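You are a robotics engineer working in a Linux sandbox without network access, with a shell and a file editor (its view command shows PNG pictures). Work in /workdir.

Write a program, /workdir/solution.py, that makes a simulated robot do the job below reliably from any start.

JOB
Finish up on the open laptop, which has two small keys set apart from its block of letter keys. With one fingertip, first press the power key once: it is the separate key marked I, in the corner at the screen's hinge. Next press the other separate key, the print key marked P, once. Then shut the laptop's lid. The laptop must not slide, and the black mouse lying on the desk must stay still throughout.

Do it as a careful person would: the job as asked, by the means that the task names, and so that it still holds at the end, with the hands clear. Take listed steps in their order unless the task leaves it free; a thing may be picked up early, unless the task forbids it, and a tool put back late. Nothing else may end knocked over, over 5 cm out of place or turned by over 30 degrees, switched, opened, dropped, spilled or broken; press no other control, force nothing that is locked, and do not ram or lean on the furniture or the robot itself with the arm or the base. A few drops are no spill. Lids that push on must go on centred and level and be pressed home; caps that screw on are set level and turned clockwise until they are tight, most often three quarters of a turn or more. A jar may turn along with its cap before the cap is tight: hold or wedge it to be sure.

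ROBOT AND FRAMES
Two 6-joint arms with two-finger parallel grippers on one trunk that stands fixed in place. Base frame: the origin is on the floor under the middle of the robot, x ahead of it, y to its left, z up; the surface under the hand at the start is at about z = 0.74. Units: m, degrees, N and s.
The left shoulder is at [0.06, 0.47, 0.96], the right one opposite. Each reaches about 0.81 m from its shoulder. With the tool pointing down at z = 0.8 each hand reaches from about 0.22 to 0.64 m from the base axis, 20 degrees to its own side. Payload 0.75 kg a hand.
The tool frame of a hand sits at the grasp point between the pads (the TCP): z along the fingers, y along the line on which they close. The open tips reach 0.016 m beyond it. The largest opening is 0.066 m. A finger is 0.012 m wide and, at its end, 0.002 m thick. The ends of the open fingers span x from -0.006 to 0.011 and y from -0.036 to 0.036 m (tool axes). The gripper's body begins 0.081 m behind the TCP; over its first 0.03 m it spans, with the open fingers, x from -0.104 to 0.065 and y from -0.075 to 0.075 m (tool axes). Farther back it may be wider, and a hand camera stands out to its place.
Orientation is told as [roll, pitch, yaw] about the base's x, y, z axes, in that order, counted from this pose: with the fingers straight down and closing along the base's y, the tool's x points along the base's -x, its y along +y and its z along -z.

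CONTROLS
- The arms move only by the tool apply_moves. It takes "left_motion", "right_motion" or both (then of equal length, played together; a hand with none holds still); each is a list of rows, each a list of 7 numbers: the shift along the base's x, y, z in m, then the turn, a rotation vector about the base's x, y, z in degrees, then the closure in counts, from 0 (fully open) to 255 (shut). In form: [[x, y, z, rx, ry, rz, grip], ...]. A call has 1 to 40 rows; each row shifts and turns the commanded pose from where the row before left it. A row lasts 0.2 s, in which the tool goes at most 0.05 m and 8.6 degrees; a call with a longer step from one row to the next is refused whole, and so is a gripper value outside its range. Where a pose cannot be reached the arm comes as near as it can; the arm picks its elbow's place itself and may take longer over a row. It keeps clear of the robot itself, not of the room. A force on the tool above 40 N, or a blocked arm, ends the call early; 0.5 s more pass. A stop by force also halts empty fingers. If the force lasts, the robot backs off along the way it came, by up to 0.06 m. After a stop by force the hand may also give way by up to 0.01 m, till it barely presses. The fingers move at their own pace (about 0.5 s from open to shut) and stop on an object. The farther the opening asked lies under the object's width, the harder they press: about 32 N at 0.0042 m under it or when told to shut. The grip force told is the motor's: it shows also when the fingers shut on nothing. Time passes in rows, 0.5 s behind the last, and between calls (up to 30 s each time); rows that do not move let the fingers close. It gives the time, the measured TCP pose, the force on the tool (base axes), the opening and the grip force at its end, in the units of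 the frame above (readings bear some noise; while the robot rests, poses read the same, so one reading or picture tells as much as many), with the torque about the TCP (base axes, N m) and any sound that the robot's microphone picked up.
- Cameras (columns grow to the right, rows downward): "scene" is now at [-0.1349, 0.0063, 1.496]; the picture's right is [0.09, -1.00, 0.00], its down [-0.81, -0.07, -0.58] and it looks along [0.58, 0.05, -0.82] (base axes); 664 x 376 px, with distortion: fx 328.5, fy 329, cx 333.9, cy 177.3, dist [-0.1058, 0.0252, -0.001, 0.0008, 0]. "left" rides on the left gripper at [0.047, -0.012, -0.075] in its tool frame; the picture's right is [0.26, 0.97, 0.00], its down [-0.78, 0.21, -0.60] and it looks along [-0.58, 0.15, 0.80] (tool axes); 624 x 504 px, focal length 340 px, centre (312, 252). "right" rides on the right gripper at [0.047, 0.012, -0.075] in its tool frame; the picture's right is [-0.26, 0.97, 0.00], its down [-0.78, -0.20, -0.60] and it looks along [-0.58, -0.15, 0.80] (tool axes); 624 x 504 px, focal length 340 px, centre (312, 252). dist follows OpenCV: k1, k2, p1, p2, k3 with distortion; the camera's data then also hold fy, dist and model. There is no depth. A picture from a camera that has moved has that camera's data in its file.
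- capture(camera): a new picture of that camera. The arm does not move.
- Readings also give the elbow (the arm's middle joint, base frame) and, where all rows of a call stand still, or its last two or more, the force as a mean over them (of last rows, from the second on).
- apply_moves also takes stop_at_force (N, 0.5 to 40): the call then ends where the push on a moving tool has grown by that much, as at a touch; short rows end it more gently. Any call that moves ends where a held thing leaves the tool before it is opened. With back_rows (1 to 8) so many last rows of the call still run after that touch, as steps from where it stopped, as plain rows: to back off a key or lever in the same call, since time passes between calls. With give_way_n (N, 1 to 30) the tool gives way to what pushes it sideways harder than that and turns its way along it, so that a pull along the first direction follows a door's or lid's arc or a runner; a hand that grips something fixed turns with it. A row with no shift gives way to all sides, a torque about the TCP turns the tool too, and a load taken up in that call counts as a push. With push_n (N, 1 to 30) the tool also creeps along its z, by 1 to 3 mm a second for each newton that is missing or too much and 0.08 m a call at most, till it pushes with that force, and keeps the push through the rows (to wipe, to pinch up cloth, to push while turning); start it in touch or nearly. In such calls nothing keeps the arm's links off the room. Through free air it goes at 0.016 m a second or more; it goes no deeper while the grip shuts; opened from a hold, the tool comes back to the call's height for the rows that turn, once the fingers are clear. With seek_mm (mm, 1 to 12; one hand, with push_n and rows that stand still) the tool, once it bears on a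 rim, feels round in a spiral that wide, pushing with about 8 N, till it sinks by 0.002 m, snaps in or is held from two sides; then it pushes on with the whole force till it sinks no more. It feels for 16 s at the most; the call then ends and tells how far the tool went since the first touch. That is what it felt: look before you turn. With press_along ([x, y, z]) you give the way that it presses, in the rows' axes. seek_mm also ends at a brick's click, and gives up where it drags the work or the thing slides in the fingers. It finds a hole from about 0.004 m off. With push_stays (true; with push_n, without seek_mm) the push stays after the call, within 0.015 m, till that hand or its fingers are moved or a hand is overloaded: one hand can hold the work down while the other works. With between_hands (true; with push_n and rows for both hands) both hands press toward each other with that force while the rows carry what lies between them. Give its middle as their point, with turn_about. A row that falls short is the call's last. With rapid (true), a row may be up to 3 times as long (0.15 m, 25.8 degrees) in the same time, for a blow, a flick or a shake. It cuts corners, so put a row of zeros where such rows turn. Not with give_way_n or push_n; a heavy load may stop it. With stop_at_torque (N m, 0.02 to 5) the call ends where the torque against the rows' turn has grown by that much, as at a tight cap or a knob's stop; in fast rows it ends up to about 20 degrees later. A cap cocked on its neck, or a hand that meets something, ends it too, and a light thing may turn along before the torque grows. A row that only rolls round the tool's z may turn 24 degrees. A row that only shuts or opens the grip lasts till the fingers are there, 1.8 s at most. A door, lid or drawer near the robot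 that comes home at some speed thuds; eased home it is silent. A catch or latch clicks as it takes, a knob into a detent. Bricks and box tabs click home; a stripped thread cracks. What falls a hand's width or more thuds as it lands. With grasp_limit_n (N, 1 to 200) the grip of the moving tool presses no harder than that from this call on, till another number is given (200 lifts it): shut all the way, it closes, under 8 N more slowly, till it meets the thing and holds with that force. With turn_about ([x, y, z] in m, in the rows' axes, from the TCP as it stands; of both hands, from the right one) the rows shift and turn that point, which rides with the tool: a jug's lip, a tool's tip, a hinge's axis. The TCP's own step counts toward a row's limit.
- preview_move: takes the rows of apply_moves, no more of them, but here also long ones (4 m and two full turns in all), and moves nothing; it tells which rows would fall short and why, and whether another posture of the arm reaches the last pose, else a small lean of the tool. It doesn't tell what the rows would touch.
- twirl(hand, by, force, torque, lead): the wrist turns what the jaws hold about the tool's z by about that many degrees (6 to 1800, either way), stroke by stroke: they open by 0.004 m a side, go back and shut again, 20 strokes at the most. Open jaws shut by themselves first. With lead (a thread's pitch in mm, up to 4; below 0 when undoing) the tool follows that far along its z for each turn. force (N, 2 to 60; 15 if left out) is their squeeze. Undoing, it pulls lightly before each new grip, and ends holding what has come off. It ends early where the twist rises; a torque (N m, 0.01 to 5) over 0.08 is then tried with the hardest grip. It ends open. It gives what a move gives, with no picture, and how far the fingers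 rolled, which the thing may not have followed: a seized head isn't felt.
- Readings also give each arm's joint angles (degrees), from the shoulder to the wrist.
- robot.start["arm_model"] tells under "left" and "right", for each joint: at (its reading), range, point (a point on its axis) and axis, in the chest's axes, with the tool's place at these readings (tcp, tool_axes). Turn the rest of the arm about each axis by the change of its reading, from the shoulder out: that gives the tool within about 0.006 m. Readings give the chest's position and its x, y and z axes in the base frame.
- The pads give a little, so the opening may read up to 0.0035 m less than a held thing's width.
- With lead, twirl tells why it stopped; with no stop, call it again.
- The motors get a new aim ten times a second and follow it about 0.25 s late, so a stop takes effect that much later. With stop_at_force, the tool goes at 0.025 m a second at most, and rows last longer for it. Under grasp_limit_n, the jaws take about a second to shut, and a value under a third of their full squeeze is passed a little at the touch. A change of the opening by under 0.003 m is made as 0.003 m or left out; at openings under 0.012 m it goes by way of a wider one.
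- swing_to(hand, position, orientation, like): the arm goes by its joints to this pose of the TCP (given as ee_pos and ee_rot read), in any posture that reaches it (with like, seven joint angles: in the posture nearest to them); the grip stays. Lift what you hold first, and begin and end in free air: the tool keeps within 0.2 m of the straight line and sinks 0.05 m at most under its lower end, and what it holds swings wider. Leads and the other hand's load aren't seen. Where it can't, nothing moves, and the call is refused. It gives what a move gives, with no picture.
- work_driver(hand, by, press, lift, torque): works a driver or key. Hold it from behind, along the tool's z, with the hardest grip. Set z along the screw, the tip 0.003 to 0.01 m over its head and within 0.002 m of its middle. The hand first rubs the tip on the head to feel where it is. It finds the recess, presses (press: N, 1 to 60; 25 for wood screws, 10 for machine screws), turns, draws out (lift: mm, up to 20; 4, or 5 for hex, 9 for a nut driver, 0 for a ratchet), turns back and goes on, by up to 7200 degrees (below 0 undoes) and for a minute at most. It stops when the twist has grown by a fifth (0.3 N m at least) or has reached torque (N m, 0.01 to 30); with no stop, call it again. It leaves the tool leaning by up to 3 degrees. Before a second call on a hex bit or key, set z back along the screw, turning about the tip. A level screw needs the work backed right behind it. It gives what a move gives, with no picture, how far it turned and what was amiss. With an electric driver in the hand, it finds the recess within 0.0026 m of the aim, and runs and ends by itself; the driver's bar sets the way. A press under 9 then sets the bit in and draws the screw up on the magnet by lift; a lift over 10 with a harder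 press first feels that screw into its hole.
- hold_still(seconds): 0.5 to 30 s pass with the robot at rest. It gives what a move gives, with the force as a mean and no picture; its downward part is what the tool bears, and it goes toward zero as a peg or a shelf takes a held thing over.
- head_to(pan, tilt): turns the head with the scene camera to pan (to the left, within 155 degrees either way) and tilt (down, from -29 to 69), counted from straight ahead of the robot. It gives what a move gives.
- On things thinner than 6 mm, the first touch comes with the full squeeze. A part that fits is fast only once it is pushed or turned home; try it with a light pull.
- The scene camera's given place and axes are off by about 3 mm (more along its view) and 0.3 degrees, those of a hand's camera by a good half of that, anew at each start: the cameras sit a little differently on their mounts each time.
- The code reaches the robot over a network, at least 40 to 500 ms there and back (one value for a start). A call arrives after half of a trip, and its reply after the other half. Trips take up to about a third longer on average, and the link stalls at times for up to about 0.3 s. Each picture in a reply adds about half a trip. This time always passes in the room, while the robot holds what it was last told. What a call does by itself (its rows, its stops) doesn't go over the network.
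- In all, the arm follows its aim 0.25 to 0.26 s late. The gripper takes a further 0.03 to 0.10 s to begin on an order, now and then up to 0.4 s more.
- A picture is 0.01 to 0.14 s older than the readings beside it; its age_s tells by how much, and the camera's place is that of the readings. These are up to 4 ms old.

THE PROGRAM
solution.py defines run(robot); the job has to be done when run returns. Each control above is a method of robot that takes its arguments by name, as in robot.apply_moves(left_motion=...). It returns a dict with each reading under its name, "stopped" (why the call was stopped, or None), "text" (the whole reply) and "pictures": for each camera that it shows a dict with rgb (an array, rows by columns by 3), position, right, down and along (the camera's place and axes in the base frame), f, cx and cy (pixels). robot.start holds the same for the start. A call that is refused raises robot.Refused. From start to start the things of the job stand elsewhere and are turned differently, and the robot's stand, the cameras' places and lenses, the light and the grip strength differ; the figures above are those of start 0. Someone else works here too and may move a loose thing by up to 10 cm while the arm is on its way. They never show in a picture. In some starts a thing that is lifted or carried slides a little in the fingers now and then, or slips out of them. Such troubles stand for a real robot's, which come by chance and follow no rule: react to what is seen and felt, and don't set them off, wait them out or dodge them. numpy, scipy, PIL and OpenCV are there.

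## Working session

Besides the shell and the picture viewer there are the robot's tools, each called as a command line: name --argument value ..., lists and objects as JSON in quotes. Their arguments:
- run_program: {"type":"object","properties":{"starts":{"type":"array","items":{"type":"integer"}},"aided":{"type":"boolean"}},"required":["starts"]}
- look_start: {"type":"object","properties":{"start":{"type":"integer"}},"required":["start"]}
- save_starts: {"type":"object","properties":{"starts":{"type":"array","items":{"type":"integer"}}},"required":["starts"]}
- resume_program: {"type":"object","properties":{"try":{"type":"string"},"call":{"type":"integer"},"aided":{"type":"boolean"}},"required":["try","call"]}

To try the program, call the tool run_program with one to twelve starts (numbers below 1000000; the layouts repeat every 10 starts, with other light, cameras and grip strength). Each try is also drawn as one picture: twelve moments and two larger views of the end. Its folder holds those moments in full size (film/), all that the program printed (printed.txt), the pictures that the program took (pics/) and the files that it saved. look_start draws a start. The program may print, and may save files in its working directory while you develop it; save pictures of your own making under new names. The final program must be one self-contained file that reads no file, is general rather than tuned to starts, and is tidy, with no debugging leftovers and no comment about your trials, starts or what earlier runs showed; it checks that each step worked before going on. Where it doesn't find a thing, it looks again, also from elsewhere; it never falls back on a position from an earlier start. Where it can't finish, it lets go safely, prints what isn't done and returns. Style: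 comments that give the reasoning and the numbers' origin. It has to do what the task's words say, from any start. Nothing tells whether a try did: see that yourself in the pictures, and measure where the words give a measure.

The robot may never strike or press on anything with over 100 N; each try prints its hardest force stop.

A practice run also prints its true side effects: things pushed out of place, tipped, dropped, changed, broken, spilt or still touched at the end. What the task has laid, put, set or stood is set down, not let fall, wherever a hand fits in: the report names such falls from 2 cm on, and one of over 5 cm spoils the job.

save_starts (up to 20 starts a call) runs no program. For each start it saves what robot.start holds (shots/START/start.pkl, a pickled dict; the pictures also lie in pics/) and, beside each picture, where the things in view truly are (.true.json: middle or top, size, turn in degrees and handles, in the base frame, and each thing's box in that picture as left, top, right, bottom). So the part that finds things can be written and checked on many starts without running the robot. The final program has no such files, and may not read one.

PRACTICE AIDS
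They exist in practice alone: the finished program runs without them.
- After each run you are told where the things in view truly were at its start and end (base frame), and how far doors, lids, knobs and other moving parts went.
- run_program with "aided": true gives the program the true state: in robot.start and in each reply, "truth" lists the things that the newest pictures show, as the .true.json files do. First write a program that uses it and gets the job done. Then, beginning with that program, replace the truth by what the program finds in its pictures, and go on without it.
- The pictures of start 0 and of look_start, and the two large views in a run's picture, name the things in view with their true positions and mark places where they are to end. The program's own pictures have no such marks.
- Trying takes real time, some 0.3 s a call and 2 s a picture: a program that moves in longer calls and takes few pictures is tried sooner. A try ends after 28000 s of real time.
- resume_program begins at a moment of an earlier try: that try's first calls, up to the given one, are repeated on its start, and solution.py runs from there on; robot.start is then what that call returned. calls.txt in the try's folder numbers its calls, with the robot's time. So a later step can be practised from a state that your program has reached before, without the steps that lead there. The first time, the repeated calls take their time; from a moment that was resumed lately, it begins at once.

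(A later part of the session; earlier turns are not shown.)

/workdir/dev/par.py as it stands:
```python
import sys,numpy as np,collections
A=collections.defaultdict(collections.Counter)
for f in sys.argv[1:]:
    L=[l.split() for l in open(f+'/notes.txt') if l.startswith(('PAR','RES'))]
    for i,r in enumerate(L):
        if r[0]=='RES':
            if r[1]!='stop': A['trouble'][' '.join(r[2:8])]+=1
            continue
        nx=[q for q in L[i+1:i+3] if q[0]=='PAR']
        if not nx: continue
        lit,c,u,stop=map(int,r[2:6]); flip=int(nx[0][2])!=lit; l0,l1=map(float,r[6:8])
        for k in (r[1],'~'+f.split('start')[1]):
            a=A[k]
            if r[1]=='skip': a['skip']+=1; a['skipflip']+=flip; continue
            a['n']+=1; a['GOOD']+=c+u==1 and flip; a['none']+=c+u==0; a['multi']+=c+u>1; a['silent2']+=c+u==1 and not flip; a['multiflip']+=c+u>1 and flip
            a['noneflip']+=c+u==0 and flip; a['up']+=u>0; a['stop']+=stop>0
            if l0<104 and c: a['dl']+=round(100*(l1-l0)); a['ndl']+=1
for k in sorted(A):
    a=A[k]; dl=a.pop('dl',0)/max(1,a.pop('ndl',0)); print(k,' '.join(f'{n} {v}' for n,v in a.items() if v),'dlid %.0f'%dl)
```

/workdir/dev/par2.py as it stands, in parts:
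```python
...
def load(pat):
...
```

```bash
cd /workdir; cat runs/03[156]*/notes.txt | awk '$1=="PAR" && $6>0' | cut -d' ' -f2-14; grep -h STOPPED runs/036*/notes.txt | head -2; python - <<'EOF'
import pickle
L=pickle.load(open('/workdir/runs/032_start40/log.pkl','rb'))
print(L[13][1]['reading']['text'])
EOF
```

```text
f9g 0 2 0 1 103.00 104.60 -1.47 0.40 3.17 -4.05 -2.79 -5.49
f15 0 1 0 1 101.50 101.90 -0.27 -0.43 1.40 -1.32 -1.80 -5.61
f9 0 1 0 1 105.00 104.50 1.49 0.93 3.28 0.37 -0.91 -5.78
f15 1 1 0 2 105.00 104.80 1.62 0.08 1.80 1.15 -1.70 -5.62
half 1 1 0 1 104.90 104.90 -0.61 -1.80 5.09 -2.63 -3.80 -5.96
shut 0 1 1 2 105.00 104.80 0.83 -3.67 5.84 -2.29 -5.47 -5.64
half 1 1 0 1 104.70 104.70 0.18 -2.26 5.39 -2.80 -3.96 -5.03
pad 1 1 0 2 105.00 105.00 0.03 -2.75 6.23 -3.44 -5.25 -5.74
shut 0 1 0 1 103.10 104.30 -2.21 -0.78 3.72 -3.56 -1.92 -4.09
pad 0 1 0 2 105.00 104.90 -0.71 -3.89 7.01 -3.86 -5.49 -5.99
half 1 1 0 2 105.00 105.00 -0.78 -2.82 6.40 -3.50 -5.19 -5.10
g10 0 1 0 1 105.00 105.00 0.94 1.52 10.78 -3.05 -3.08 -5.18
g5neg 0 1 0 2 105.00 104.80 -2.95 -1.15 3.79 -4.01 -2.34 -5.70
g10 0 1 0 2 105.00 104.80 1.04 2.47 9.14 -1.59 -1.65 -5.37
g10 0 1 0 1 104.90 105.00 2.74 2.81 10.58 -0.18 -0.65 -5.06
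g5neg 0 1 0 1 100.20 101.20 -1.34 -3.25 2.57 -2.47 -5.32 -5.83
STOPPED stopped in row 1 (right hand): the force on the tool passed its limit at 40 N (the readings are from after the stop); the commanded pose is now the measured one
STOPPED stopped in row 2 (right hand): the force on the tool passed its limit at 40 N (the readings are from after the stop); the commanded pose is now the measured one
time: 29.6
left_ee_pos: [0.2404, 0.3094, 1.1167]
left_ee_rot: [0.3, 0.6, 0.3]
left_wrist_force: [0.8, -0.2, 0.7]
left_moment: [0.03, 0.06, 0.04]
left_gripper_width: 0.0661
left_finger_force: 0.1
left_joint angles: [41.5, -20.9, 0.0, 100.3, 0.2, 101.2, 41.8]
left_elbow: [0.0221, 0.5041, 1.2621]
right_ee_pos: [0.4626, -0.0413, 0.7951]
right_ee_rot: [-10.1, 23.4, -165.3]
right_wrist_force: [2.8, 1.3, -7.7]
right_moment: [-0.11, 0.05, -0.01]
right_gripper_width: 0.0661
right_finger_force: 0.1
right_joint angles: [48.1, 43.6, 0.0, 78.8, -7.3, 32.7, -143.4]
right_elbow: [0.2271, -0.284, 1.1359]
right joints allow a turn about the tool's z of: [320.0, -30.0]
chest position: [-0.0, -0.0002, 0.9601]
chest axes: [[1.0, 0.0, 0.0], [0.0, 1.0, 0.0], [0.0, 0.0, 1.0]]
head pan, tilt: [17.1, 54.4]
```

```bash
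cd /workdir; cat > dev/v.py <<'EOF'
COUNT = 132
def to(end): return lambda z: [-z - end / 1000]
PLAN = {f'g{g}e{e}': dict(gap=g / 1000, go=to(e), off=[1.5, 1.5]) for g, e in ((6, 16), (9, 16), (9, 12), (13, 12), (5, 21), (8, 21))}
EOF
cat dev/main.py dev/exp36.py dev/v.py dev/wrap.py > solution.py
```

```text
(no output)
```

run_program --starts '[4,14,24,34,44,9,29,39,1,21,31]' --aided true

```text
start 4: the program ran to its end; ended at 1160 s after 1207 calls; force stops 0; side effects: none; picture: runs/037_start4/film.png
truly, at the start (base frame, m): laptop power key middle [0.522, -0.07, 0.759], slid to -0.0 (shut 0.0, open 0.003); laptop print key middle [0.46, -0.07, 0.759], slid to -0.0 (shut 0.0, open 0.003); laptop lid middle [0.574, 0.08, 0.88], turned to 100.2 degrees (shut 0.0, open 105.0); mouse middle [0.501, -0.194, 0.76], turned 63.0 degrees; laptop middle [0.43, 0.08, 0.751], turned -90.0 degrees; desk mat middle [0.43, 0.0, 0.741], turned -90.0 degrees
truly, at the end (base frame, m): laptop lid middle [0.581, 0.086, 0.878], turned to 104.4 degrees (shut 0.0, open 105.0); mouse middle [0.516, -0.205, 0.76], turned 64.0 degrees
truly, parts that move: laptop power key slides from 0 (shut) to 3 (open) mm: -0 at the start, -0 to 3 on the way, -0 at the end; laptop print key slides from 0 (shut) to 3 (open) mm: -0 at the start, -0 to -0 on the way, -0 at the end; laptop lid turns from 0 (shut) to 105 (open) degrees: 100.2 at the start, 100.1 to 105 on the way, 104.4 at the end

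start 14: the program ran to its end; ended at 1459 s after 1289 calls; force stops 1, the hardest at 40 N; side effects: none; picture: runs/037_start14/film.png
truly, at the start (base frame, m): laptop power key middle [0.522, -0.07, 0.759], slid to -0.0 (shut 0.0, open 0.003); laptop print key middle [0.46, -0.07, 0.759], slid to -0.0 (shut 0.0, open 0.003); laptop lid middle [0.574, 0.08, 0.88], turned to 100.2 degrees (shut 0.0, open 105.0); mouse middle [0.501, -0.194, 0.76], turned 63.0 degrees; laptop middle [0.43, 0.08, 0.751], turned -90.0 degrees; desk mat middle [0.43, 0.0, 0.741], turned -90.0 degrees; laptop cord middle [0.563, 0.225, 0.745]
truly, at the end (base frame, m): laptop lid middle [0.583, 0.089, 0.878], turned to 104.9 degrees (shut 0.0, open 105.0); mouse middle [0.519, -0.205, 0.76], turned 64.0 degrees
truly, parts that move: laptop power key slides from 0 (shut) to 3 (open) mm: -0 at the start, -0 to 3 on the way, -0 at the end; laptop print key slides from 0 (shut) to 3 (open) mm: -0 at the start, -0 to -0 on the way, -0 at the end; laptop lid turns from 0 (shut) to 105 (open) degrees: 100.2 at the start, 100.2 to 105 on the way, 104.9 at the end

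start 24: the program ran to its end; ended at 1188 s after 1262 calls; force stops 4, the hardest at 40 N; side effects: none; picture: runs/037_start24/film.png
truly, at the start (base frame, m): laptop power key middle [0.522, -0.07, 0.759], slid to -0.0 (shut 0.0, open 0.003); laptop print key middle [0.46, -0.07, 0.759], slid to -0.0 (shut 0.0, open 0.003); laptop lid middle [0.574, 0.08, 0.88], turned to 100.2 degrees (shut 0.0, open 105.0); mouse middle [0.501, -0.194, 0.76], turned 63.0 degrees; laptop middle [0.43, 0.08, 0.751], turned -90.0 degrees; desk mat middle [0.43, 0.0, 0.741], turned -90.0 degrees
truly, at the end (base frame, m): laptop lid middle [0.583, 0.08, 0.879], turned to 102.6 degrees (shut 0.0, open 105.0); mouse middle [0.512, -0.206, 0.76], turned 62.0 degrees
truly, parts that move: laptop power key slides from 0 (shut) to 3 (open) mm: -0 at the start, -0 to 3 on the way, -0 at the end; laptop print key slides from 0 (shut) to 3 (open) mm: -0 at the start, -0 to -0 on the way, -0 at the end; laptop lid turns from 0 (shut) to 105 (open) degrees: 100.2 at the start, 100.2 to 105 on the way, 102.6 at the end

start 34: the program ran to its end; ended at 1363 s after 1234 calls; force stops 2, the hardest at 40 N; side effects: none; picture: runs/037_start34/film.png
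truly, at the start (base frame, m): laptop power key middle [0.522, -0.07, 0.759], slid to -0.0 (shut 0.0, open 0.003); laptop print key middle [0.46, -0.07, 0.759], slid to -0.0 (shut 0.0, open 0.003); laptop lid middle [0.574, 0.08, 0.88], turned to 100.2 degrees (shut 0.0, open 105.0); mouse middle [0.501, -0.194, 0.76], turned 63.0 degrees; laptop middle [0.43, 0.08, 0.751], turned -90.0 degrees; desk mat middle [0.43, 0.0, 0.741], turned -90.0 degrees; laptop cord middle [0.563, 0.225, 0.745]
truly, at the end (base frame, m): laptop print key middle [0.478, -0.074, 0.759], slid to -0.0 (shut 0.0, open 0.003); laptop lid middle [0.588, 0.086, 0.878], turned to 105.0 degrees (shut 0.0, open 105.0); mouse middle [0.516, -0.207, 0.76], turned 62.0 degrees
truly, parts that move: laptop power key slides from 0 (shut) to 3 (open) mm: -0 at the start, -0 to 3 on the way, -0 at the end; laptop print key slides from 0 (shut) to 3 (open) mm: -0 at the start, -0 to -0 on the way, -0 at the end; laptop lid turns from 0 (shut) to 105 (open) degrees: 100.2 at the start, 100.2 to 105 on the way, 105 at the end; card reader cancel key slides from 0 (shut) to 3 (open) mm: -0 at the start, -0 to -0 on the way, -0 at the end; card reader zero key slides from 0 (shut) to 3 (open) mm: -0 at the start, -0 to -0 on the way, -0 at the end; card reader seven key slides from 0 (shut) to 3 (open) mm: -0 at the start, -0 to -0 on the way, -0 at the end; card reader eight key slides from 0 (shut) to 3 (open) mm: -0 at the start, -0 to -0 on the way, -0 at the end; card reader nine key slides from 0 (shut) to 3 (open) mm: -0 at the start, -0 to -0 on the way, -0 at the end

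start 44: the program ran to its end; ended at 1160 s after 1227 calls; force stops 1, the hardest at 40 N; side effects: none; picture: runs/037_start44/film.png
truly, at the start (base frame, m): laptop power key middle [0.522, -0.07, 0.759], slid to -0.0 (shut 0.0, open 0.003); laptop print key middle [0.46, -0.07, 0.759], slid to -0.0 (shut 0.0, open 0.003); laptop lid middle [0.574, 0.08, 0.88], turned to 100.2 degrees (shut 0.0, open 105.0); mouse middle [0.501, -0.194, 0.76], turned 63.0 degrees; desk mat middle [0.43, 0.0, 0.741], turned -90.0 degrees; laptop middle [0.43, 0.08, 0.751], turned -90.0 degrees
truly, at the end (base frame, m): laptop lid middle [0.587, 0.081, 0.878], turned to 104.0 degrees (shut 0.0, open 105.0); mouse middle [0.511, -0.207, 0.76], turned 60.0 degrees
truly, parts that move: laptop power key slides from 0 (shut) to 3 (open) mm: -0 at the start, -0 to 3 on the way, -0 at the end; laptop print key slides from 0 (shut) to 3 (open) mm: -0 at the start, -0 to -0 on the way, -0 at the end; laptop lid turns from 0 (shut) to 105 (open) degrees: 100.2 at the start, 100.2 to 105 on the way, 104 at the end

start 9: the program ran to its end; ended at 1067 s after 1211 calls; force stops 0; side effects: none; picture: runs/037_start9/film.png
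truly, at the start (base frame, m): laptop power key middle [0.472, -0.07, 0.759], slid to -0.0 (shut 0.0, open 0.003); laptop print key middle [0.41, -0.07, 0.759], slid to -0.0 (shut 0.0, open 0.003); laptop lid middle [0.524, 0.08, 0.88], turned to 100.2 degrees (shut 0.0, open 105.0); mouse middle [0.482, -0.222, 0.76], turned -8.0 degrees; laptop middle [0.38, 0.08, 0.751], turned -90.0 degrees; desk mat middle [0.38, 0.0, 0.741], turned -90.0 degrees
truly, at the end (base frame, m): laptop print key middle [0.421, -0.08, 0.759], slid to -0.0 (shut 0.0, open 0.003); laptop lid middle [0.531, 0.08, 0.878], turned to 104.8 degrees (shut 0.0, open 105.0); mouse middle [0.482, -0.244, 0.76], turned -11.0 degrees; brush water cup middle [0.515, -0.365, 0.781], turned 0.0 degrees; newspaper middle [0.56, 0.52, 0.896], its own corners [[0.436, 0.712, 0.896], [0.429, 0.332, 0.896], [0.684, 0.328, 0.897], [0.691, 0.708, 0.897]], 100% lying open
truly, parts that move: laptop power key slides from 0 (shut) to 3 (open) mm: -0 at the start, -0 to 3 on the way, -0 at the end; laptop print key slides from 0 (shut) to 3 (open) mm: -0 at the start, -0 to -0 on the way, -0 at the end; laptop lid turns from 0 (shut) to 105 (open) degrees: 100.2 at the start, 100.2 to 105 on the way, 104.8 at the end

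start 29: the program ran to its end; ended at 1267 s after 1211 calls; force stops 0; side effects: none; picture: runs/037_start29/film.png
truly, at the start (base frame, m): laptop power key middle [0.472, -0.07, 0.759], slid to -0.0 (shut 0.0, open 0.003); laptop print key middle [0.41, -0.07, 0.759], slid to -0.0 (shut 0.0, open 0.003); laptop lid middle [0.524, 0.08, 0.88], turned to 100.2 degrees (shut 0.0, open 105.0); mouse middle [0.482, -0.222, 0.76], turned -8.0 degrees; laptop middle [0.38, 0.08, 0.751], turned -90.0 degrees; desk mat middle [0.38, 0.0, 0.741], turned -90.0 degrees; laptop cord middle [0.513, 0.225, 0.745]
truly, at the end (base frame, m): laptop print key middle [0.427, -0.076, 0.759], slid to -0.0 (shut 0.0, open 0.003); laptop lid middle [0.538, 0.083, 0.878], turned to 105.0 degrees (shut 0.0, open 105.0); mouse middle [0.485, -0.241, 0.76], turned -15.0 degrees; brush water cup middle [0.515, -0.365, 0.781], turned 0.0 degrees; newspaper middle [0.56, 0.52, 0.896], its own corners [[0.436, 0.712, 0.896], [0.429, 0.332, 0.896], [0.684, 0.328, 0.897], [0.691, 0.708, 0.897]], 100% lying open
truly, parts that move: laptop power key slides from 0 (shut) to 3 (open) mm: -0 at the start, -0 to 3 on the way, -0 at the end; laptop print key slides from 0 (shut) to 3 (open) mm: -0 at the start, -0 to -0 on the way, -0 at the end; laptop lid turns from 0 (shut) to 105 (open) degrees: 100.2 at the start, 100.2 to 105 on the way, 105 at the end; card reader nine key slides from 0 (shut) to 3 (open) mm: -0 at the start, -0 to -0 on the way, -0 at the end

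start 39: the program ran to its end; ended at 1188 s after 1245 calls; force stops 2, the hardest at 40 N; side effects: none; picture: runs/037_start39/film.png
truly, at the start (base frame, m): laptop power key middle [0.472, -0.07, 0.759], slid to -0.0 (shut 0.0, open 0.003); laptop print key middle [0.41, -0.07, 0.759], slid to -0.0 (shut 0.0, open 0.003); laptop lid middle [0.524, 0.08, 0.88], turned to 100.2 degrees (shut 0.0, open 105.0); mouse middle [0.482, -0.222, 0.76], turned -8.0 degrees; laptop middle [0.38, 0.08, 0.751], turned -90.0 degrees; desk mat middle [0.38, 0.0, 0.741], turned -90.0 degrees
truly, at the end (base frame, m): laptop print key middle [0.429, -0.077, 0.759], slid to -0.0 (shut 0.0, open 0.003); laptop lid middle [0.533, 0.087, 0.878], turned to 105.0 degrees (shut 0.0, open 105.0); mouse middle [0.502, -0.236, 0.76], turned -7.0 degrees; brush water cup middle [0.515, -0.365, 0.781], turned 0.0 degrees; newspaper middle [0.56, 0.52, 0.896], its own corners [[0.436, 0.712, 0.896], [0.429, 0.332, 0.896], [0.684, 0.328, 0.897], [0.691, 0.708, 0.897]], 100% lying open
truly, parts that move: laptop power key slides from 0 (shut) to 3 (open) mm: -0 at the start, -0 to 3 on the way, -0 at the end; laptop print key slides from 0 (shut) to 3 (open) mm: -0 at the start, -0 to -0 on the way, -0 at the end; laptop lid turns from 0 (shut) to 105 (open) degrees: 100.2 at the start, 100.2 to 105 on the way, 105 at the end

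start 1: the program ran to its end; ended at 1281 s after 1262 calls; force stops 3, the hardest at 40 N; side effects: none; picture: runs/037_start1/film.png
truly, at the start (base frame, m): laptop power key middle [0.472, -0.07, 0.759], slid to -0.0 (shut 0.0, open 0.003); laptop print key middle [0.41, -0.07, 0.759], slid to -0.0 (shut 0.0, open 0.003); laptop lid middle [0.524, 0.08, 0.88], turned to 100.2 degrees (shut 0.0, open 105.0); mouse middle [0.467, -0.17, 0.76], turned 19.0 degrees; desk mat middle [0.38, 0.0, 0.741], turned -90.0 degrees; laptop middle [0.38, 0.08, 0.751], turned -90.0 degrees
truly, at the end (base frame, m): laptop print key middle [0.423, -0.077, 0.759], slid to -0.0 (shut 0.0, open 0.003); laptop lid middle [0.532, 0.083, 0.878], turned to 104.4 degrees (shut 0.0, open 105.0); mouse middle [0.47, -0.191, 0.76], turned 16.0 degrees; brush water cup middle [0.515, -0.365, 0.781], turned 0.0 degrees; newspaper middle [0.56, 0.52, 0.896], its own corners [[0.436, 0.712, 0.896], [0.429, 0.332, 0.896], [0.684, 0.328, 0.897], [0.691, 0.708, 0.897]], 100% lying open
truly, parts that move: laptop power key slides from 0 (shut) to 3 (open) mm: -0 at the start, -0 to 3 on the way, -0 at the end; laptop print key slides from 0 (shut) to 3 (open) mm: -0 at the start, -0 to -0 on the way, -0 at the end; laptop lid turns from 0 (shut) to 105 (open) degrees: 100.2 at the start, 100.2 to 105 on the way, 104.4 at the end

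start 21: the program ran to its end; ended at 1044 s after 1048 calls; force stops 2, the hardest at 40 N; side effects: none; picture: runs/037_start21/film.png
truly, at the start (base frame, m): laptop power key middle [0.472, -0.07, 0.759], slid to -0.0 (shut 0.0, open 0.003); laptop print key middle [0.41, -0.07, 0.759], slid to -0.0 (shut 0.0, open 0.003); laptop lid middle [0.524, 0.08, 0.88], turned to 100.2 degrees (shut 0.0, open 105.0); mouse middle [0.467, -0.17, 0.76], turned 19.0 degrees; laptop middle [0.38, 0.08, 0.751], turned -90.0 degrees; desk mat middle [0.38, 0.0, 0.741], turned -90.0 degrees; laptop cord middle [0.513, 0.225, 0.745]
truly, at the end (base frame, m): laptop power key middle [0.478, -0.076, 0.759], slid to -0.0 (shut 0.0, open 0.003); laptop print key middle [0.416, -0.079, 0.759], slid to -0.0 (shut 0.0, open 0.003); laptop lid middle [0.531, 0.077, 0.878], turned to 104.8 degrees (shut 0.0, open 105.0); mouse middle [0.465, -0.19, 0.76], turned 13.0 degrees; brush water cup middle [0.515, -0.365, 0.781], turned 0.0 degrees; newspaper middle [0.56, 0.52, 0.896], its own corners [[0.436, 0.712, 0.896], [0.429, 0.332, 0.896], [0.684, 0.328, 0.897], [0.691, 0.708, 0.897]], 100% lying open
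truly, parts that move: laptop power key slides from 0 (shut) to 3 (open) mm: -0 at the start, -0 to 3 on the way, -0 at the end; laptop print key slides from 0 (shut) to 3 (open) mm: -0 at the start, -0 to -0 on the way, -0 at the end; laptop lid turns from 0 (shut) to 105 (open) degrees: 100.2 at the start, 100.2 to 105 on the way, 104.8 at the end

start 31: the program ran to its end; ended at 1127 s after 1245 calls; force stops 2, the hardest at 40 N; side effects: none; picture: runs/037_start31/film.png
truly, at the start (base frame, m): laptop power key middle [0.472, -0.07, 0.759], slid to -0.0 (shut 0.0, open 0.003); laptop print key middle [0.41, -0.07, 0.759], slid to -0.0 (shut 0.0, open 0.003); laptop lid middle [0.524, 0.08, 0.88], turned to 100.2 degrees (shut 0.0, open 105.0); mouse middle [0.467, -0.17, 0.76], turned 19.0 degrees; laptop middle [0.38, 0.08, 0.751], turned -90.0 degrees; desk mat middle [0.38, 0.0, 0.741], turned -90.0 degrees
truly, at the end (base frame, m): laptop print key middle [0.426, -0.077, 0.759], slid to -0.0 (shut 0.0, open 0.003); laptop lid middle [0.528, 0.083, 0.879], turned to 101.3 degrees (shut 0.0, open 105.0); mouse middle [0.467, -0.188, 0.76], turned 18.0 degrees; brush water cup middle [0.515, -0.365, 0.781], turned 0.0 degrees; newspaper middle [0.56, 0.52, 0.896], its own corners [[0.436, 0.712, 0.896], [0.429, 0.332, 0.896], [0.684, 0.328, 0.897], [0.691, 0.708, 0.897]], 100% lying open
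truly, parts that move: laptop power key slides from 0 (shut) to 3 (open) mm: -0 at the start, -0 to 3 on the way, -0 at the end; laptop print key slides from 0 (shut) to 3 (open) mm: -0 at the start, -0 to -0 on the way, -0 at the end; laptop lid turns from 0 (shut) to 105 (open) degrees: 100.2 at the start, 100.2 to 105 on the way, 101.3 at the end
```

```bash
cd /workdir; python dev/par.py runs/037* | grep -v "^~"
```

```text
g13e12 n 233 GOOD 206 none 1 multi 25 silent2 1 multiflip 21 dlid 23
g5e21 n 232 GOOD 207 none 1 multi 21 silent2 3 multiflip 18 stop 4 dlid 13
g6e16 n 229 GOOD 209 multi 20 multiflip 16 up 1 dlid 15
g8e21 n 230 GOOD 206 multi 23 silent2 1 multiflip 23 stop 7 dlid 13
g9e12 n 227 GOOD 203 none 2 multi 19 silent2 3 multiflip 13 noneflip 1 dlid 24
g9e16 n 233 GOOD 206 none 2 multi 25 multiflip 22 stop 3 dlid 12
skip skip 9 dlid 0
trouble g6e16 the keys are not where 4 g13e12 the keys are not where 2 g9e12 the keys are not where 3 g8e21 the keys are not where 4 g9e16 the keys are not where 1 g5e21 the keys are not where 1 g5e21 the right arm fell short 1 dlid 0
```

```bash
cd /workdir; ls; ls dev; wc -l dev/main.py; sed -n 1,330p dev/main.py
```

```text
dev
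pics
runs
shots
solution.py
start0
agg.py
avg.py
ba.py
comp.py
comp_006_start0.npy
comp_006_start4.npy
comp_006_start8.npy
comp_007_start1.npy
comp_007_start2.npy
creep.py
exp11.py
exp14.py
exp17.py
exp18.py
exp19.py
exp20.py
exp21.py
exp22.py
exp24.py
exp25.py
exp26.py
exp27.py
exp28.py
exp29.py
exp3.py
exp30.py
exp31.py
exp33.py
exp34.py
exp35.py
exp36.py
exp5.py
exp6.py
exp7.py
exp9.py
expbase.py
expbase2.py
fing.py
k2.py
kin.py
lib.py
m_left.png
m_right.png
m_scene.png
main.py
main_old.py
main_v2.py
mk.py
mont.py
mouse.py
n.sh
o.py
par.py
par2.py
plot.py
rect.py
replay.py
scenes.pkl
seq.py
sheet.py
sing.py
sites.py
st.py
st2.py
sum.py
t.png
t1.py
t2.py
t3.py
t4.py
t5.py
tips.py
toy
tr.py
v.py
vis.py
wrap.py
z.py
684 dev/main.py
"""Press a laptop's power key, then its print key, then shut its lid.

The scene camera finds the laptop to a few millimetres.  The arms' readings are
off by more than a key is wide, so each hand is then guided by its own camera,
which takes its true place from the white glyphs on the keys.  One fingertip of
the right hand presses the keys; one hand takes the lid's edge between its open
fingers and leads it down.

Lengths are in metres, angles in degrees, poses are 4x4 matrices.  The laptop's
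frame has its origin in the middle of the deck, x toward the hinge, y to the
user's left and z up.
"""
import cv2
import numpy as np
from numpy.linalg import inv, norm
from scipy.ndimage import map_coordinates
from scipy.optimize import least_squares
from scipy.spatial import cKDTree
from scipy.spatial.transform import Rotation

# The laptop's build, in its own frame.  Where it stands is found from pictures.
DECK_Z = 0.759  # desk at 0.74, plus the mat, plus a 16 mm body
HALF_DEPTH, HALF_WIDTH = 0.122, 0.172
HINGE = np.array([0.119, 0.0, 0.005])
LID_LENGTH, LID_THICKNESS = 0.238, 0.0075
POWER_KEY = np.array([0.092, -0.150, 0.003])  # the middles of the keys' tops
PRINT_KEY = np.array([0.0303, -0.150, 0.003])
LETTERS = [[0.0733 - 0.022 * row, 0.1486 - 0.0045 * row - 0.0234 * col, -0.001]
           for row, count in enumerate((10, 9, 9, 7)) for col in range(count)]
GLYPHS = np.array(LETTERS + [POWER_KEY, PRINT_KEY])

# The open finger on the tool's +y side: the end of its outline as the hand's
# camera sees it, and the point of it that touches things (tool axes).
FINGER = np.array([[10.5, 50.0, -5.0], [8.1, 33.9, 16.6], [-2.2, 33.6, 15.8], [-10.6, 36.1, -5.0]]) / 1000
FINGERTIP = np.array([-0.001, 0.0345, 0.016])
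FINGERS_DOWN = np.diag([-1.0, 1.0, -1.0])
UP = np.array([0.0, 0.0, 1.0])

# How far the glyphs may lie from where a hand's camera expects them: 6 degrees
# of error in the readings at 0.4 m, plus some millimetres; and, once the camera
# has been located, less than the pitch of the keys.
FIRST_SIGHT, FOLLOWING = 0.07, 0.018
ATTEMPTS = 4  # at each step of the job


class Trouble(Exception):
    """Something is not as it should be; the step has to begin anew."""


# ---------------------------------------------------------------- geometry

def pose(rotation=np.eye(3), position=(0, 0, 0)):
    matrix = np.eye(4)
    matrix[:3, :3], matrix[:3, 3] = rotation, position
    return matrix


def turn(axes, degrees):
    return Rotation.from_euler(axes, degrees, degrees=True).as_matrix()


def spin(vector):
    """The rotation by a rotation vector in radians."""
    return Rotation.from_rotvec(vector).as_matrix()


def carry(frame, points):
    return np.asarray(points, float) @ frame[:3, :3].T + frame[:3, 3]


def shifted(frame, shift):
    return pose(frame[:3, :3], frame[:3, 3] + shift)


def placed(rotation, point, where):
    """The pose of that rotation which puts the tool's `point` at `where`."""
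    return pose(rotation, where - rotation @ point)


def on_lid(angle, radius, y, behind=LID_THICKNESS):
    """Points of the lid's back, in the laptop's frame; angle 0 is shut."""
    c, s = np.cos(np.radians(angle)), np.sin(np.radians(angle))
    return HINGE + np.stack(np.broadcast_arrays(behind * s - radius * c, y, behind * c + radius * s), -1)


# ---------------------------------------------------------------- pictures

def camera_pose(picture):
    axes = np.array([picture["right"], picture["down"], picture["along"]]).T
    return pose(Rotation.from_matrix(axes).as_matrix(), picture["position"])


def project(picture, camera, points):
    """The pixels at which a camera in that pose shows the points (OpenCV's lens model)."""
    local = carry(inv(camera), points)
    depth = np.maximum(local[..., 2], 1e-3)
    x, y = np.clip(local[..., 0] / depth, -2, 2), np.clip(local[..., 1] / depth, -2, 2)
    k1, k2, p1, p2, k3 = picture.get("dist", (0,) * 5)
    r2 = x * x + y * y
    k = 1 + r2 * (k1 + r2 * (k2 + r2 * k3))
    u = x * k + 2 * p1 * x * y + p2 * (r2 + 2 * x * x)
    v = y * k + 2 * p2 * x * y + p1 * (r2 + 2 * y * y)
    return np.stack([picture["f"] * u + picture["cx"] - 0.5,
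                     picture.get("fy", picture["f"]) * v + picture["cy"] - 0.5], -1)


def plan_view(picture, camera, image, xs, ys):
    """The image redrawn as if the plane z = 0 were seen from straight above."""
    x, y = np.meshgrid(xs, ys, indexing="ij")
    pixels = project(picture, camera, np.stack([x, y, 0 * x], -1)).astype(np.float32)
    return cv2.remap(image.astype(np.float32), pixels[..., 0], pixels[..., 1], cv2.INTER_LINEAR)


def brightness(picture):
    """Logarithmic, so that contrasts don't depend on the light; the 20 keeps grain out of the blacks."""
    return np.log(picture["rgb"].max(2).astype(np.float32) + 20)


def sample(image, pixels):
    return map_coordinates(image, [pixels[..., 1], pixels[..., 0]], order=1, cval=np.nan)


def search_desk(picture, around, span, yaws, cell):
    """The best (score, yaw, frame) of a dark slab with a block of light glyphs, within span of around."""
    # The slab's front face shows as 7 mm more of it; the side of the hinge is
    # left out, since the dark screen rises there.
    xs = np.arange(-HALF_DEPTH - 0.03, HALF_DEPTH - 0.005, cell)
    ys = np.arange(-HALF_WIDTH - 0.02, HALF_WIDTH + 0.02, cell)
    x, y = np.meshgrid(xs, ys, indexing="ij")

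    def detail(image):
        """Keeps what has about the size of a glyph."""
        return cv2.GaussianBlur(image, (0, 0), 0.002 / cell) - cv2.GaussianBlur(image, (0, 0), 0.009 / cell)

    outside = np.maximum(-HALF_DEPTH - 0.007 - x, abs(y) - HALF_WIDTH)
    slab = np.clip(outside / cell + 0.5, 0, 1).astype(np.float32)
    dots = sum(np.exp(-((x - gx) ** 2 + (y - gy) ** 2) / (2 * 0.004 ** 2)) for gx, gy, _ in GLYPHS)
    (top, bottom), (left, right) = np.searchsorted(xs, [-0.01, 0.09]), np.searchsorted(ys, [-0.16, 0.16])
    dots = detail(dots.astype(np.float32))[top:bottom, left:right]

    n = int(span / cell)
    wide_x, wide_y = (v[0] + cell * np.arange(-n, len(v) + n) for v in (xs, ys))
    image, found = brightness(picture), []
    for yaw in yaws:
        frame = pose(turn("z", yaw), around)
        plan = plan_view(picture, inv(frame) @ camera_pose(picture), image, wide_x, wide_y)
        block = detail(plan)[top:bottom + 2 * n, left:right + 2 * n]
        score = (cv2.matchTemplate(plan, slab, cv2.TM_CCOEFF_NORMED)
                 + cv2.matchTemplate(block, dots, cv2.TM_CCOEFF_NORMED)) / 2
        row, col = np.unravel_index(score.argmax(), score.shape)
        found.append((score.max(), yaw, frame @ pose(position=[(row - n) * cell, (col - n) * cell, 0])))
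    return max(found, key=lambda entry: entry[0])


def lid_angle_in(picture, camera, angles, clear=True):
    """That one of the angles at which the lid's dark edge stands against the lighter room, or None."""
    # The edge may run a little askew, since the camera's pose is uncertain by about a degree.
    ys = np.linspace(-0.16, 0.16, 80)
    trials = angles[:, None, None] + np.linspace(-2, 2, 9)[:, None] * ys / 0.16
    edge, beyond = (project(picture, camera, on_lid(trials + more, LID_LENGTH, ys)) for more in (0, 1))
    across = (edge[..., -1:, ::-1] - edge[..., :1, ::-1]) * [1, -1]
    across = across * ((beyond - edge) * across).sum(-1, keepdims=True)
    across *= 2 / norm(across, axis=-1, keepdims=True)
    # Saturating, so that only a step along most of the edge counts.
    image = np.where(clear, brightness(picture), np.nan)
    step = np.tanh(sample(image, edge + across) - sample(image, edge - across))
    scores = (np.nansum(step, -1) / np.maximum(np.isfinite(step).sum(-1), 20)).max(1)
    return angles[scores.argmax()] if scores.max() > 0.3 else None


def open_laptop_in(picture):
    """The laptop's frame and its lid's angle if the scene picture shows it open, else None."""
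    # Coarsely over all that the arms reach, then finely.  A dark slab without
    # the glyphs can score one half at most.
    _, yaw, frame = search_desk(picture, [0.42, 0.0, DECK_Z], 0.35, range(-45, 46, 3), 0.004)
    score, _, frame = search_desk(picture, frame[:3, 3], 0.012, yaw + np.arange(-2.5, 2.6, 0.5), 0.001)
    # Under 65 degrees the lid hides the keys from a hand above them.
    angle = lid_angle_in(picture, inv(frame) @ camera_pose(picture), np.arange(65, 135, 0.5))
    return (frame, angle) if score > 0.65 and angle is not None else None


def finger_outlines(picture, mount):
    return [project(picture, mount, FINGER * [1, side, 1]) for side in (-1, 1)]


def clear_of_fingers(picture, mount):
    """True at the pixels that the hand's own fingers don't cover."""
    mask = np.zeros(picture["rgb"].shape[:2], np.uint8)
    for upper, a, b, lower in finger_outlines(picture, mount):
        corners = np.array([a + 20 * (upper - a), a, b, b + 20 * (lower - b)]).astype(np.int32)
        cv2.fillPoly(mask, [corners], 1)
    return cv2.dilate(mask, np.ones((7, 7), np.uint8)) == 0


def fit_mount(pictures, mount):
    """Shifts a hand camera's given place until the fingers' outlines fit those in its pictures."""
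    # The dark fingers stay put while the background changes, so the brightest
    # of several pictures shows their whole outline.
    picture = pictures[0]
    image = cv2.GaussianBlur(np.max([p["rgb"].max(2) for p in pictures], 0).astype(np.float32), (0, 0), 1.0)
    points, outward = [], []
    for side, outline in zip((-1, 1), finger_outlines(picture, mount)):
        corners = FINGER * [1, side, 1]
        for i in range(3):
            along = (outline[i + 1] - outline[i]) / norm(outline[i + 1] - outline[i])
            points += list(np.linspace(corners[i], corners[i + 1], 14)[2:-2])
            outward += [side * np.array([-along[1], along[0]])] * 10
    # Over three times the mount's stated error in steps of 1 mm, then in steps of 0.2 mm.
    for span, count, width in ((0.009, 19, 3.0), (0.001, 11, 1.0)):
        shifts = np.stack(np.meshgrid(*[np.linspace(-span, span, count)] * 3), -1).reshape(-1, 1, 3)
        pixels, across = project(picture, mount, points - shifts), width * np.array(outward)
        contrast = (sample(image, pixels + across) - sample(image, pixels - across)).mean(1)
        mount = shifted(mount, shifts[contrast.argmax(), 0])
    return mount


def find_marks(picture, camera, clear, margin):
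    """The middles of light marks of a glyph's size (4 to 16 mm) on the deck's plane."""
    cell = 0.0005
    xs = np.arange(-0.01 - margin, 0.105 + margin, cell)
    ys = np.arange(-0.165 - margin, 0.165 + margin, cell)
    grey = plan_view(picture, camera, picture["rgb"].mean(2), xs, ys)
    seen = plan_view(picture, camera, clear, xs, ys) > 0.99
    if not seen.any():
        return np.empty((0, 3))
    grey = cv2.GaussianBlur(np.where(seen, grey, np.median(grey[seen])), (0, 0), 0.8)
    seen = cv2.erode(seen.astype(np.uint8), np.ones((3, 3), np.uint8)) > 0
    # An opening wider than any stroke leaves the ground; a mark is half again as bright.
    ground = cv2.blur(cv2.morphologyEx(grey, cv2.MORPH_OPEN, np.ones((17, 17), np.uint8)), (5, 5))
    lift = (grey - ground) / (ground + 15)
    _, labels, boxes, _ = cv2.connectedComponentsWithStats((lift > 0.3).astype(np.uint8))
    marks = []
    for label, (col, row, width, height, area) in enumerate(boxes):
        box = np.s_[row:row + height, col:col + width]
        if label == 0 or not (8 <= height <= 32 and width <= 32 and area >= 12):
            continue
        mark = np.where(labels[box] == label, lift[box], 0)
        if mark.max() < 0.5 or not seen[box][mark > 0].all():
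            continue
        # Glyphs are centred on their keys by their boxes, not by their ink.
        rows, cols = np.nonzero(mark > 0.5 * np.percentile(mark[mark > 0], 90))
        marks.append([xs[row] + cell * (rows.min() + rows.max()) / 2,
                      ys[col] + cell * (cols.min() + cols.max()) / 2, 0.0])
    return np.array(marks).reshape(-1, 3)


def pair_glyphs(picture, camera, pixels, gate):
    """The glyphs that have a mark within gate (m) of them, and those marks' pixels."""
    gap, nearest = cKDTree(pixels).query(project(picture, camera, GLYPHS))
    glyphs = np.nonzero(gap * abs(carry(inv(camera), GLYPHS)[:, 2]) / picture["f"] < gate)[0]
    return glyphs, pixels[nearest[glyphs]]


def fit_camera(picture, start, points, pixels, stiffness):
    """The pose that shows points at pixels; a turn from start costs stiffness pixels a radian."""
    def moved(v):
        return pose(spin(v[:3]) @ start[:3, :3], start[:3, 3] + v[3:])

    def misses(v):
        return np.r_[(project(picture, moved(v), points) - pixels).ravel(), stiffness * v[:3]]

    return moved(least_squares(misses, np.zeros(6), loss="soft_l1", x_scale=[1, 1, 1, 0.15, 0.15, 0.15]).x)


def settle_camera(picture, camera, pixels, stiffness):
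    """Pairs and fits by turns, from a third of the keys' pitch down; gives the pose and the glyphs that fit."""
    fitted = camera
    for gate in (0.008, 0.005, 0.002):
        glyphs, seen = pair_glyphs(picture, fitted, pixels, gate)
        if len(glyphs) < 4:
            return camera, glyphs[:0]
        fitted = fit_camera(picture, camera, GLYPHS[glyphs], seen, stiffness)
    return fitted, pair_glyphs(picture, fitted, pixels, 0.0015)[0]


def glyphs_in_view(picture, camera, clear):
    corners = GLYPHS[:, None] + 0.007 * np.array([[1, 1, 0], [1, -1, 0], [-1, 1, 0], [-1, -1, 0]])
    return sample(clear.astype(float), project(picture, camera, corners)).min(1) > 0.99


def locate_camera(picture, guess, clear, reach):
    """A hand camera's true pose in the laptop's frame, or None if the glyphs aren't within reach of the guess."""
    marks = find_marks(picture, guess, clear, reach)
    if len(marks) < 4:
        return None
    # Any mark may be any glyph.  The letters form a grid, so shifts by a whole
    # key score nearly as well as the right one: the best six are fitted in full.
    first = reach > FOLLOWING
    tree, guesses = cKDTree(marks[:, :2]), []
    for yaw in range(-9, 10, 3) if first else [0]:
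        model = (GLYPHS @ turn("z", yaw).T)[:, :2]
        shifts = (marks[:, None, :2] - model).reshape(-1, 2)
        shifts = shifts[norm(shifts, axis=1) < reach]
        scores = np.exp(-(tree.query(model + shifts[:, None])[0] / 0.005) ** 2).sum(1)
        guesses += [(score, yaw, shift) for score, shift in zip(scores, shifts)]
    pixels, taken, fits = project(picture, guess, marks), [], [(None, [])]
    for _, yaw, shift in sorted(guesses, key=lambda entry: -entry[0]):
        if len(taken) < 6 and all(norm(shift - other) > 0.012 for other in taken):
            taken.append(shift)
            start = inv(pose(turn("z", yaw), [*shift, 0])) @ guess
            fits.append(settle_camera(picture, start, pixels, 10 if first else 60))
    camera, glyphs = max(fits, key=lambda fit: len(fit[1]))
    if len(glyphs) < (20 if first else 4):
        return None
    # The two separate keys lie off the grid, so they expose a fit that is a key out.
    in_view = glyphs_in_view(picture, camera, clear)
    matched = np.isin(np.arange(len(GLYPHS)), glyphs)
    keys_agree = matched[-2:].any() or not (first or in_view[-2:].any())
    return camera if keys_agree and (matched & in_view).sum() >= 0.7 * in_view.sum() else None


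def screen_is_lit(picture, camera, angle):
    """Whether the foot of the screen is brighter than the deck before it; for a hand over the power key."""
    image = brightness(picture)
    screen = on_lid(angle, np.linspace(0.025, 0.06, 8)[:, None], np.linspace(-0.14, 0, 20), behind=0.0)
    deck = np.linspace([0.1, -0.13, 0.0], [0.1, 0.0, 0.0], 20)
    screen, deck = (np.nanmedian(sample(image, project(picture, camera, points))) for points in (screen, deck))
    return screen > deck


# ---------------------------------------------------------------- the arms

class Hand:
    """One arm, its fingers always open.  `aim` is the commanded pose, `read` the pose as its motors tell it."""

    def __init__(self, robot, side):
        self.robot, self.side = robot, side
        self.sign = 1 if side == "left" else -1
        self.model = robot.start["arm_model"][side]
        self.shoulder = np.add(self.model["point"][1], robot.start["chest position"])
```

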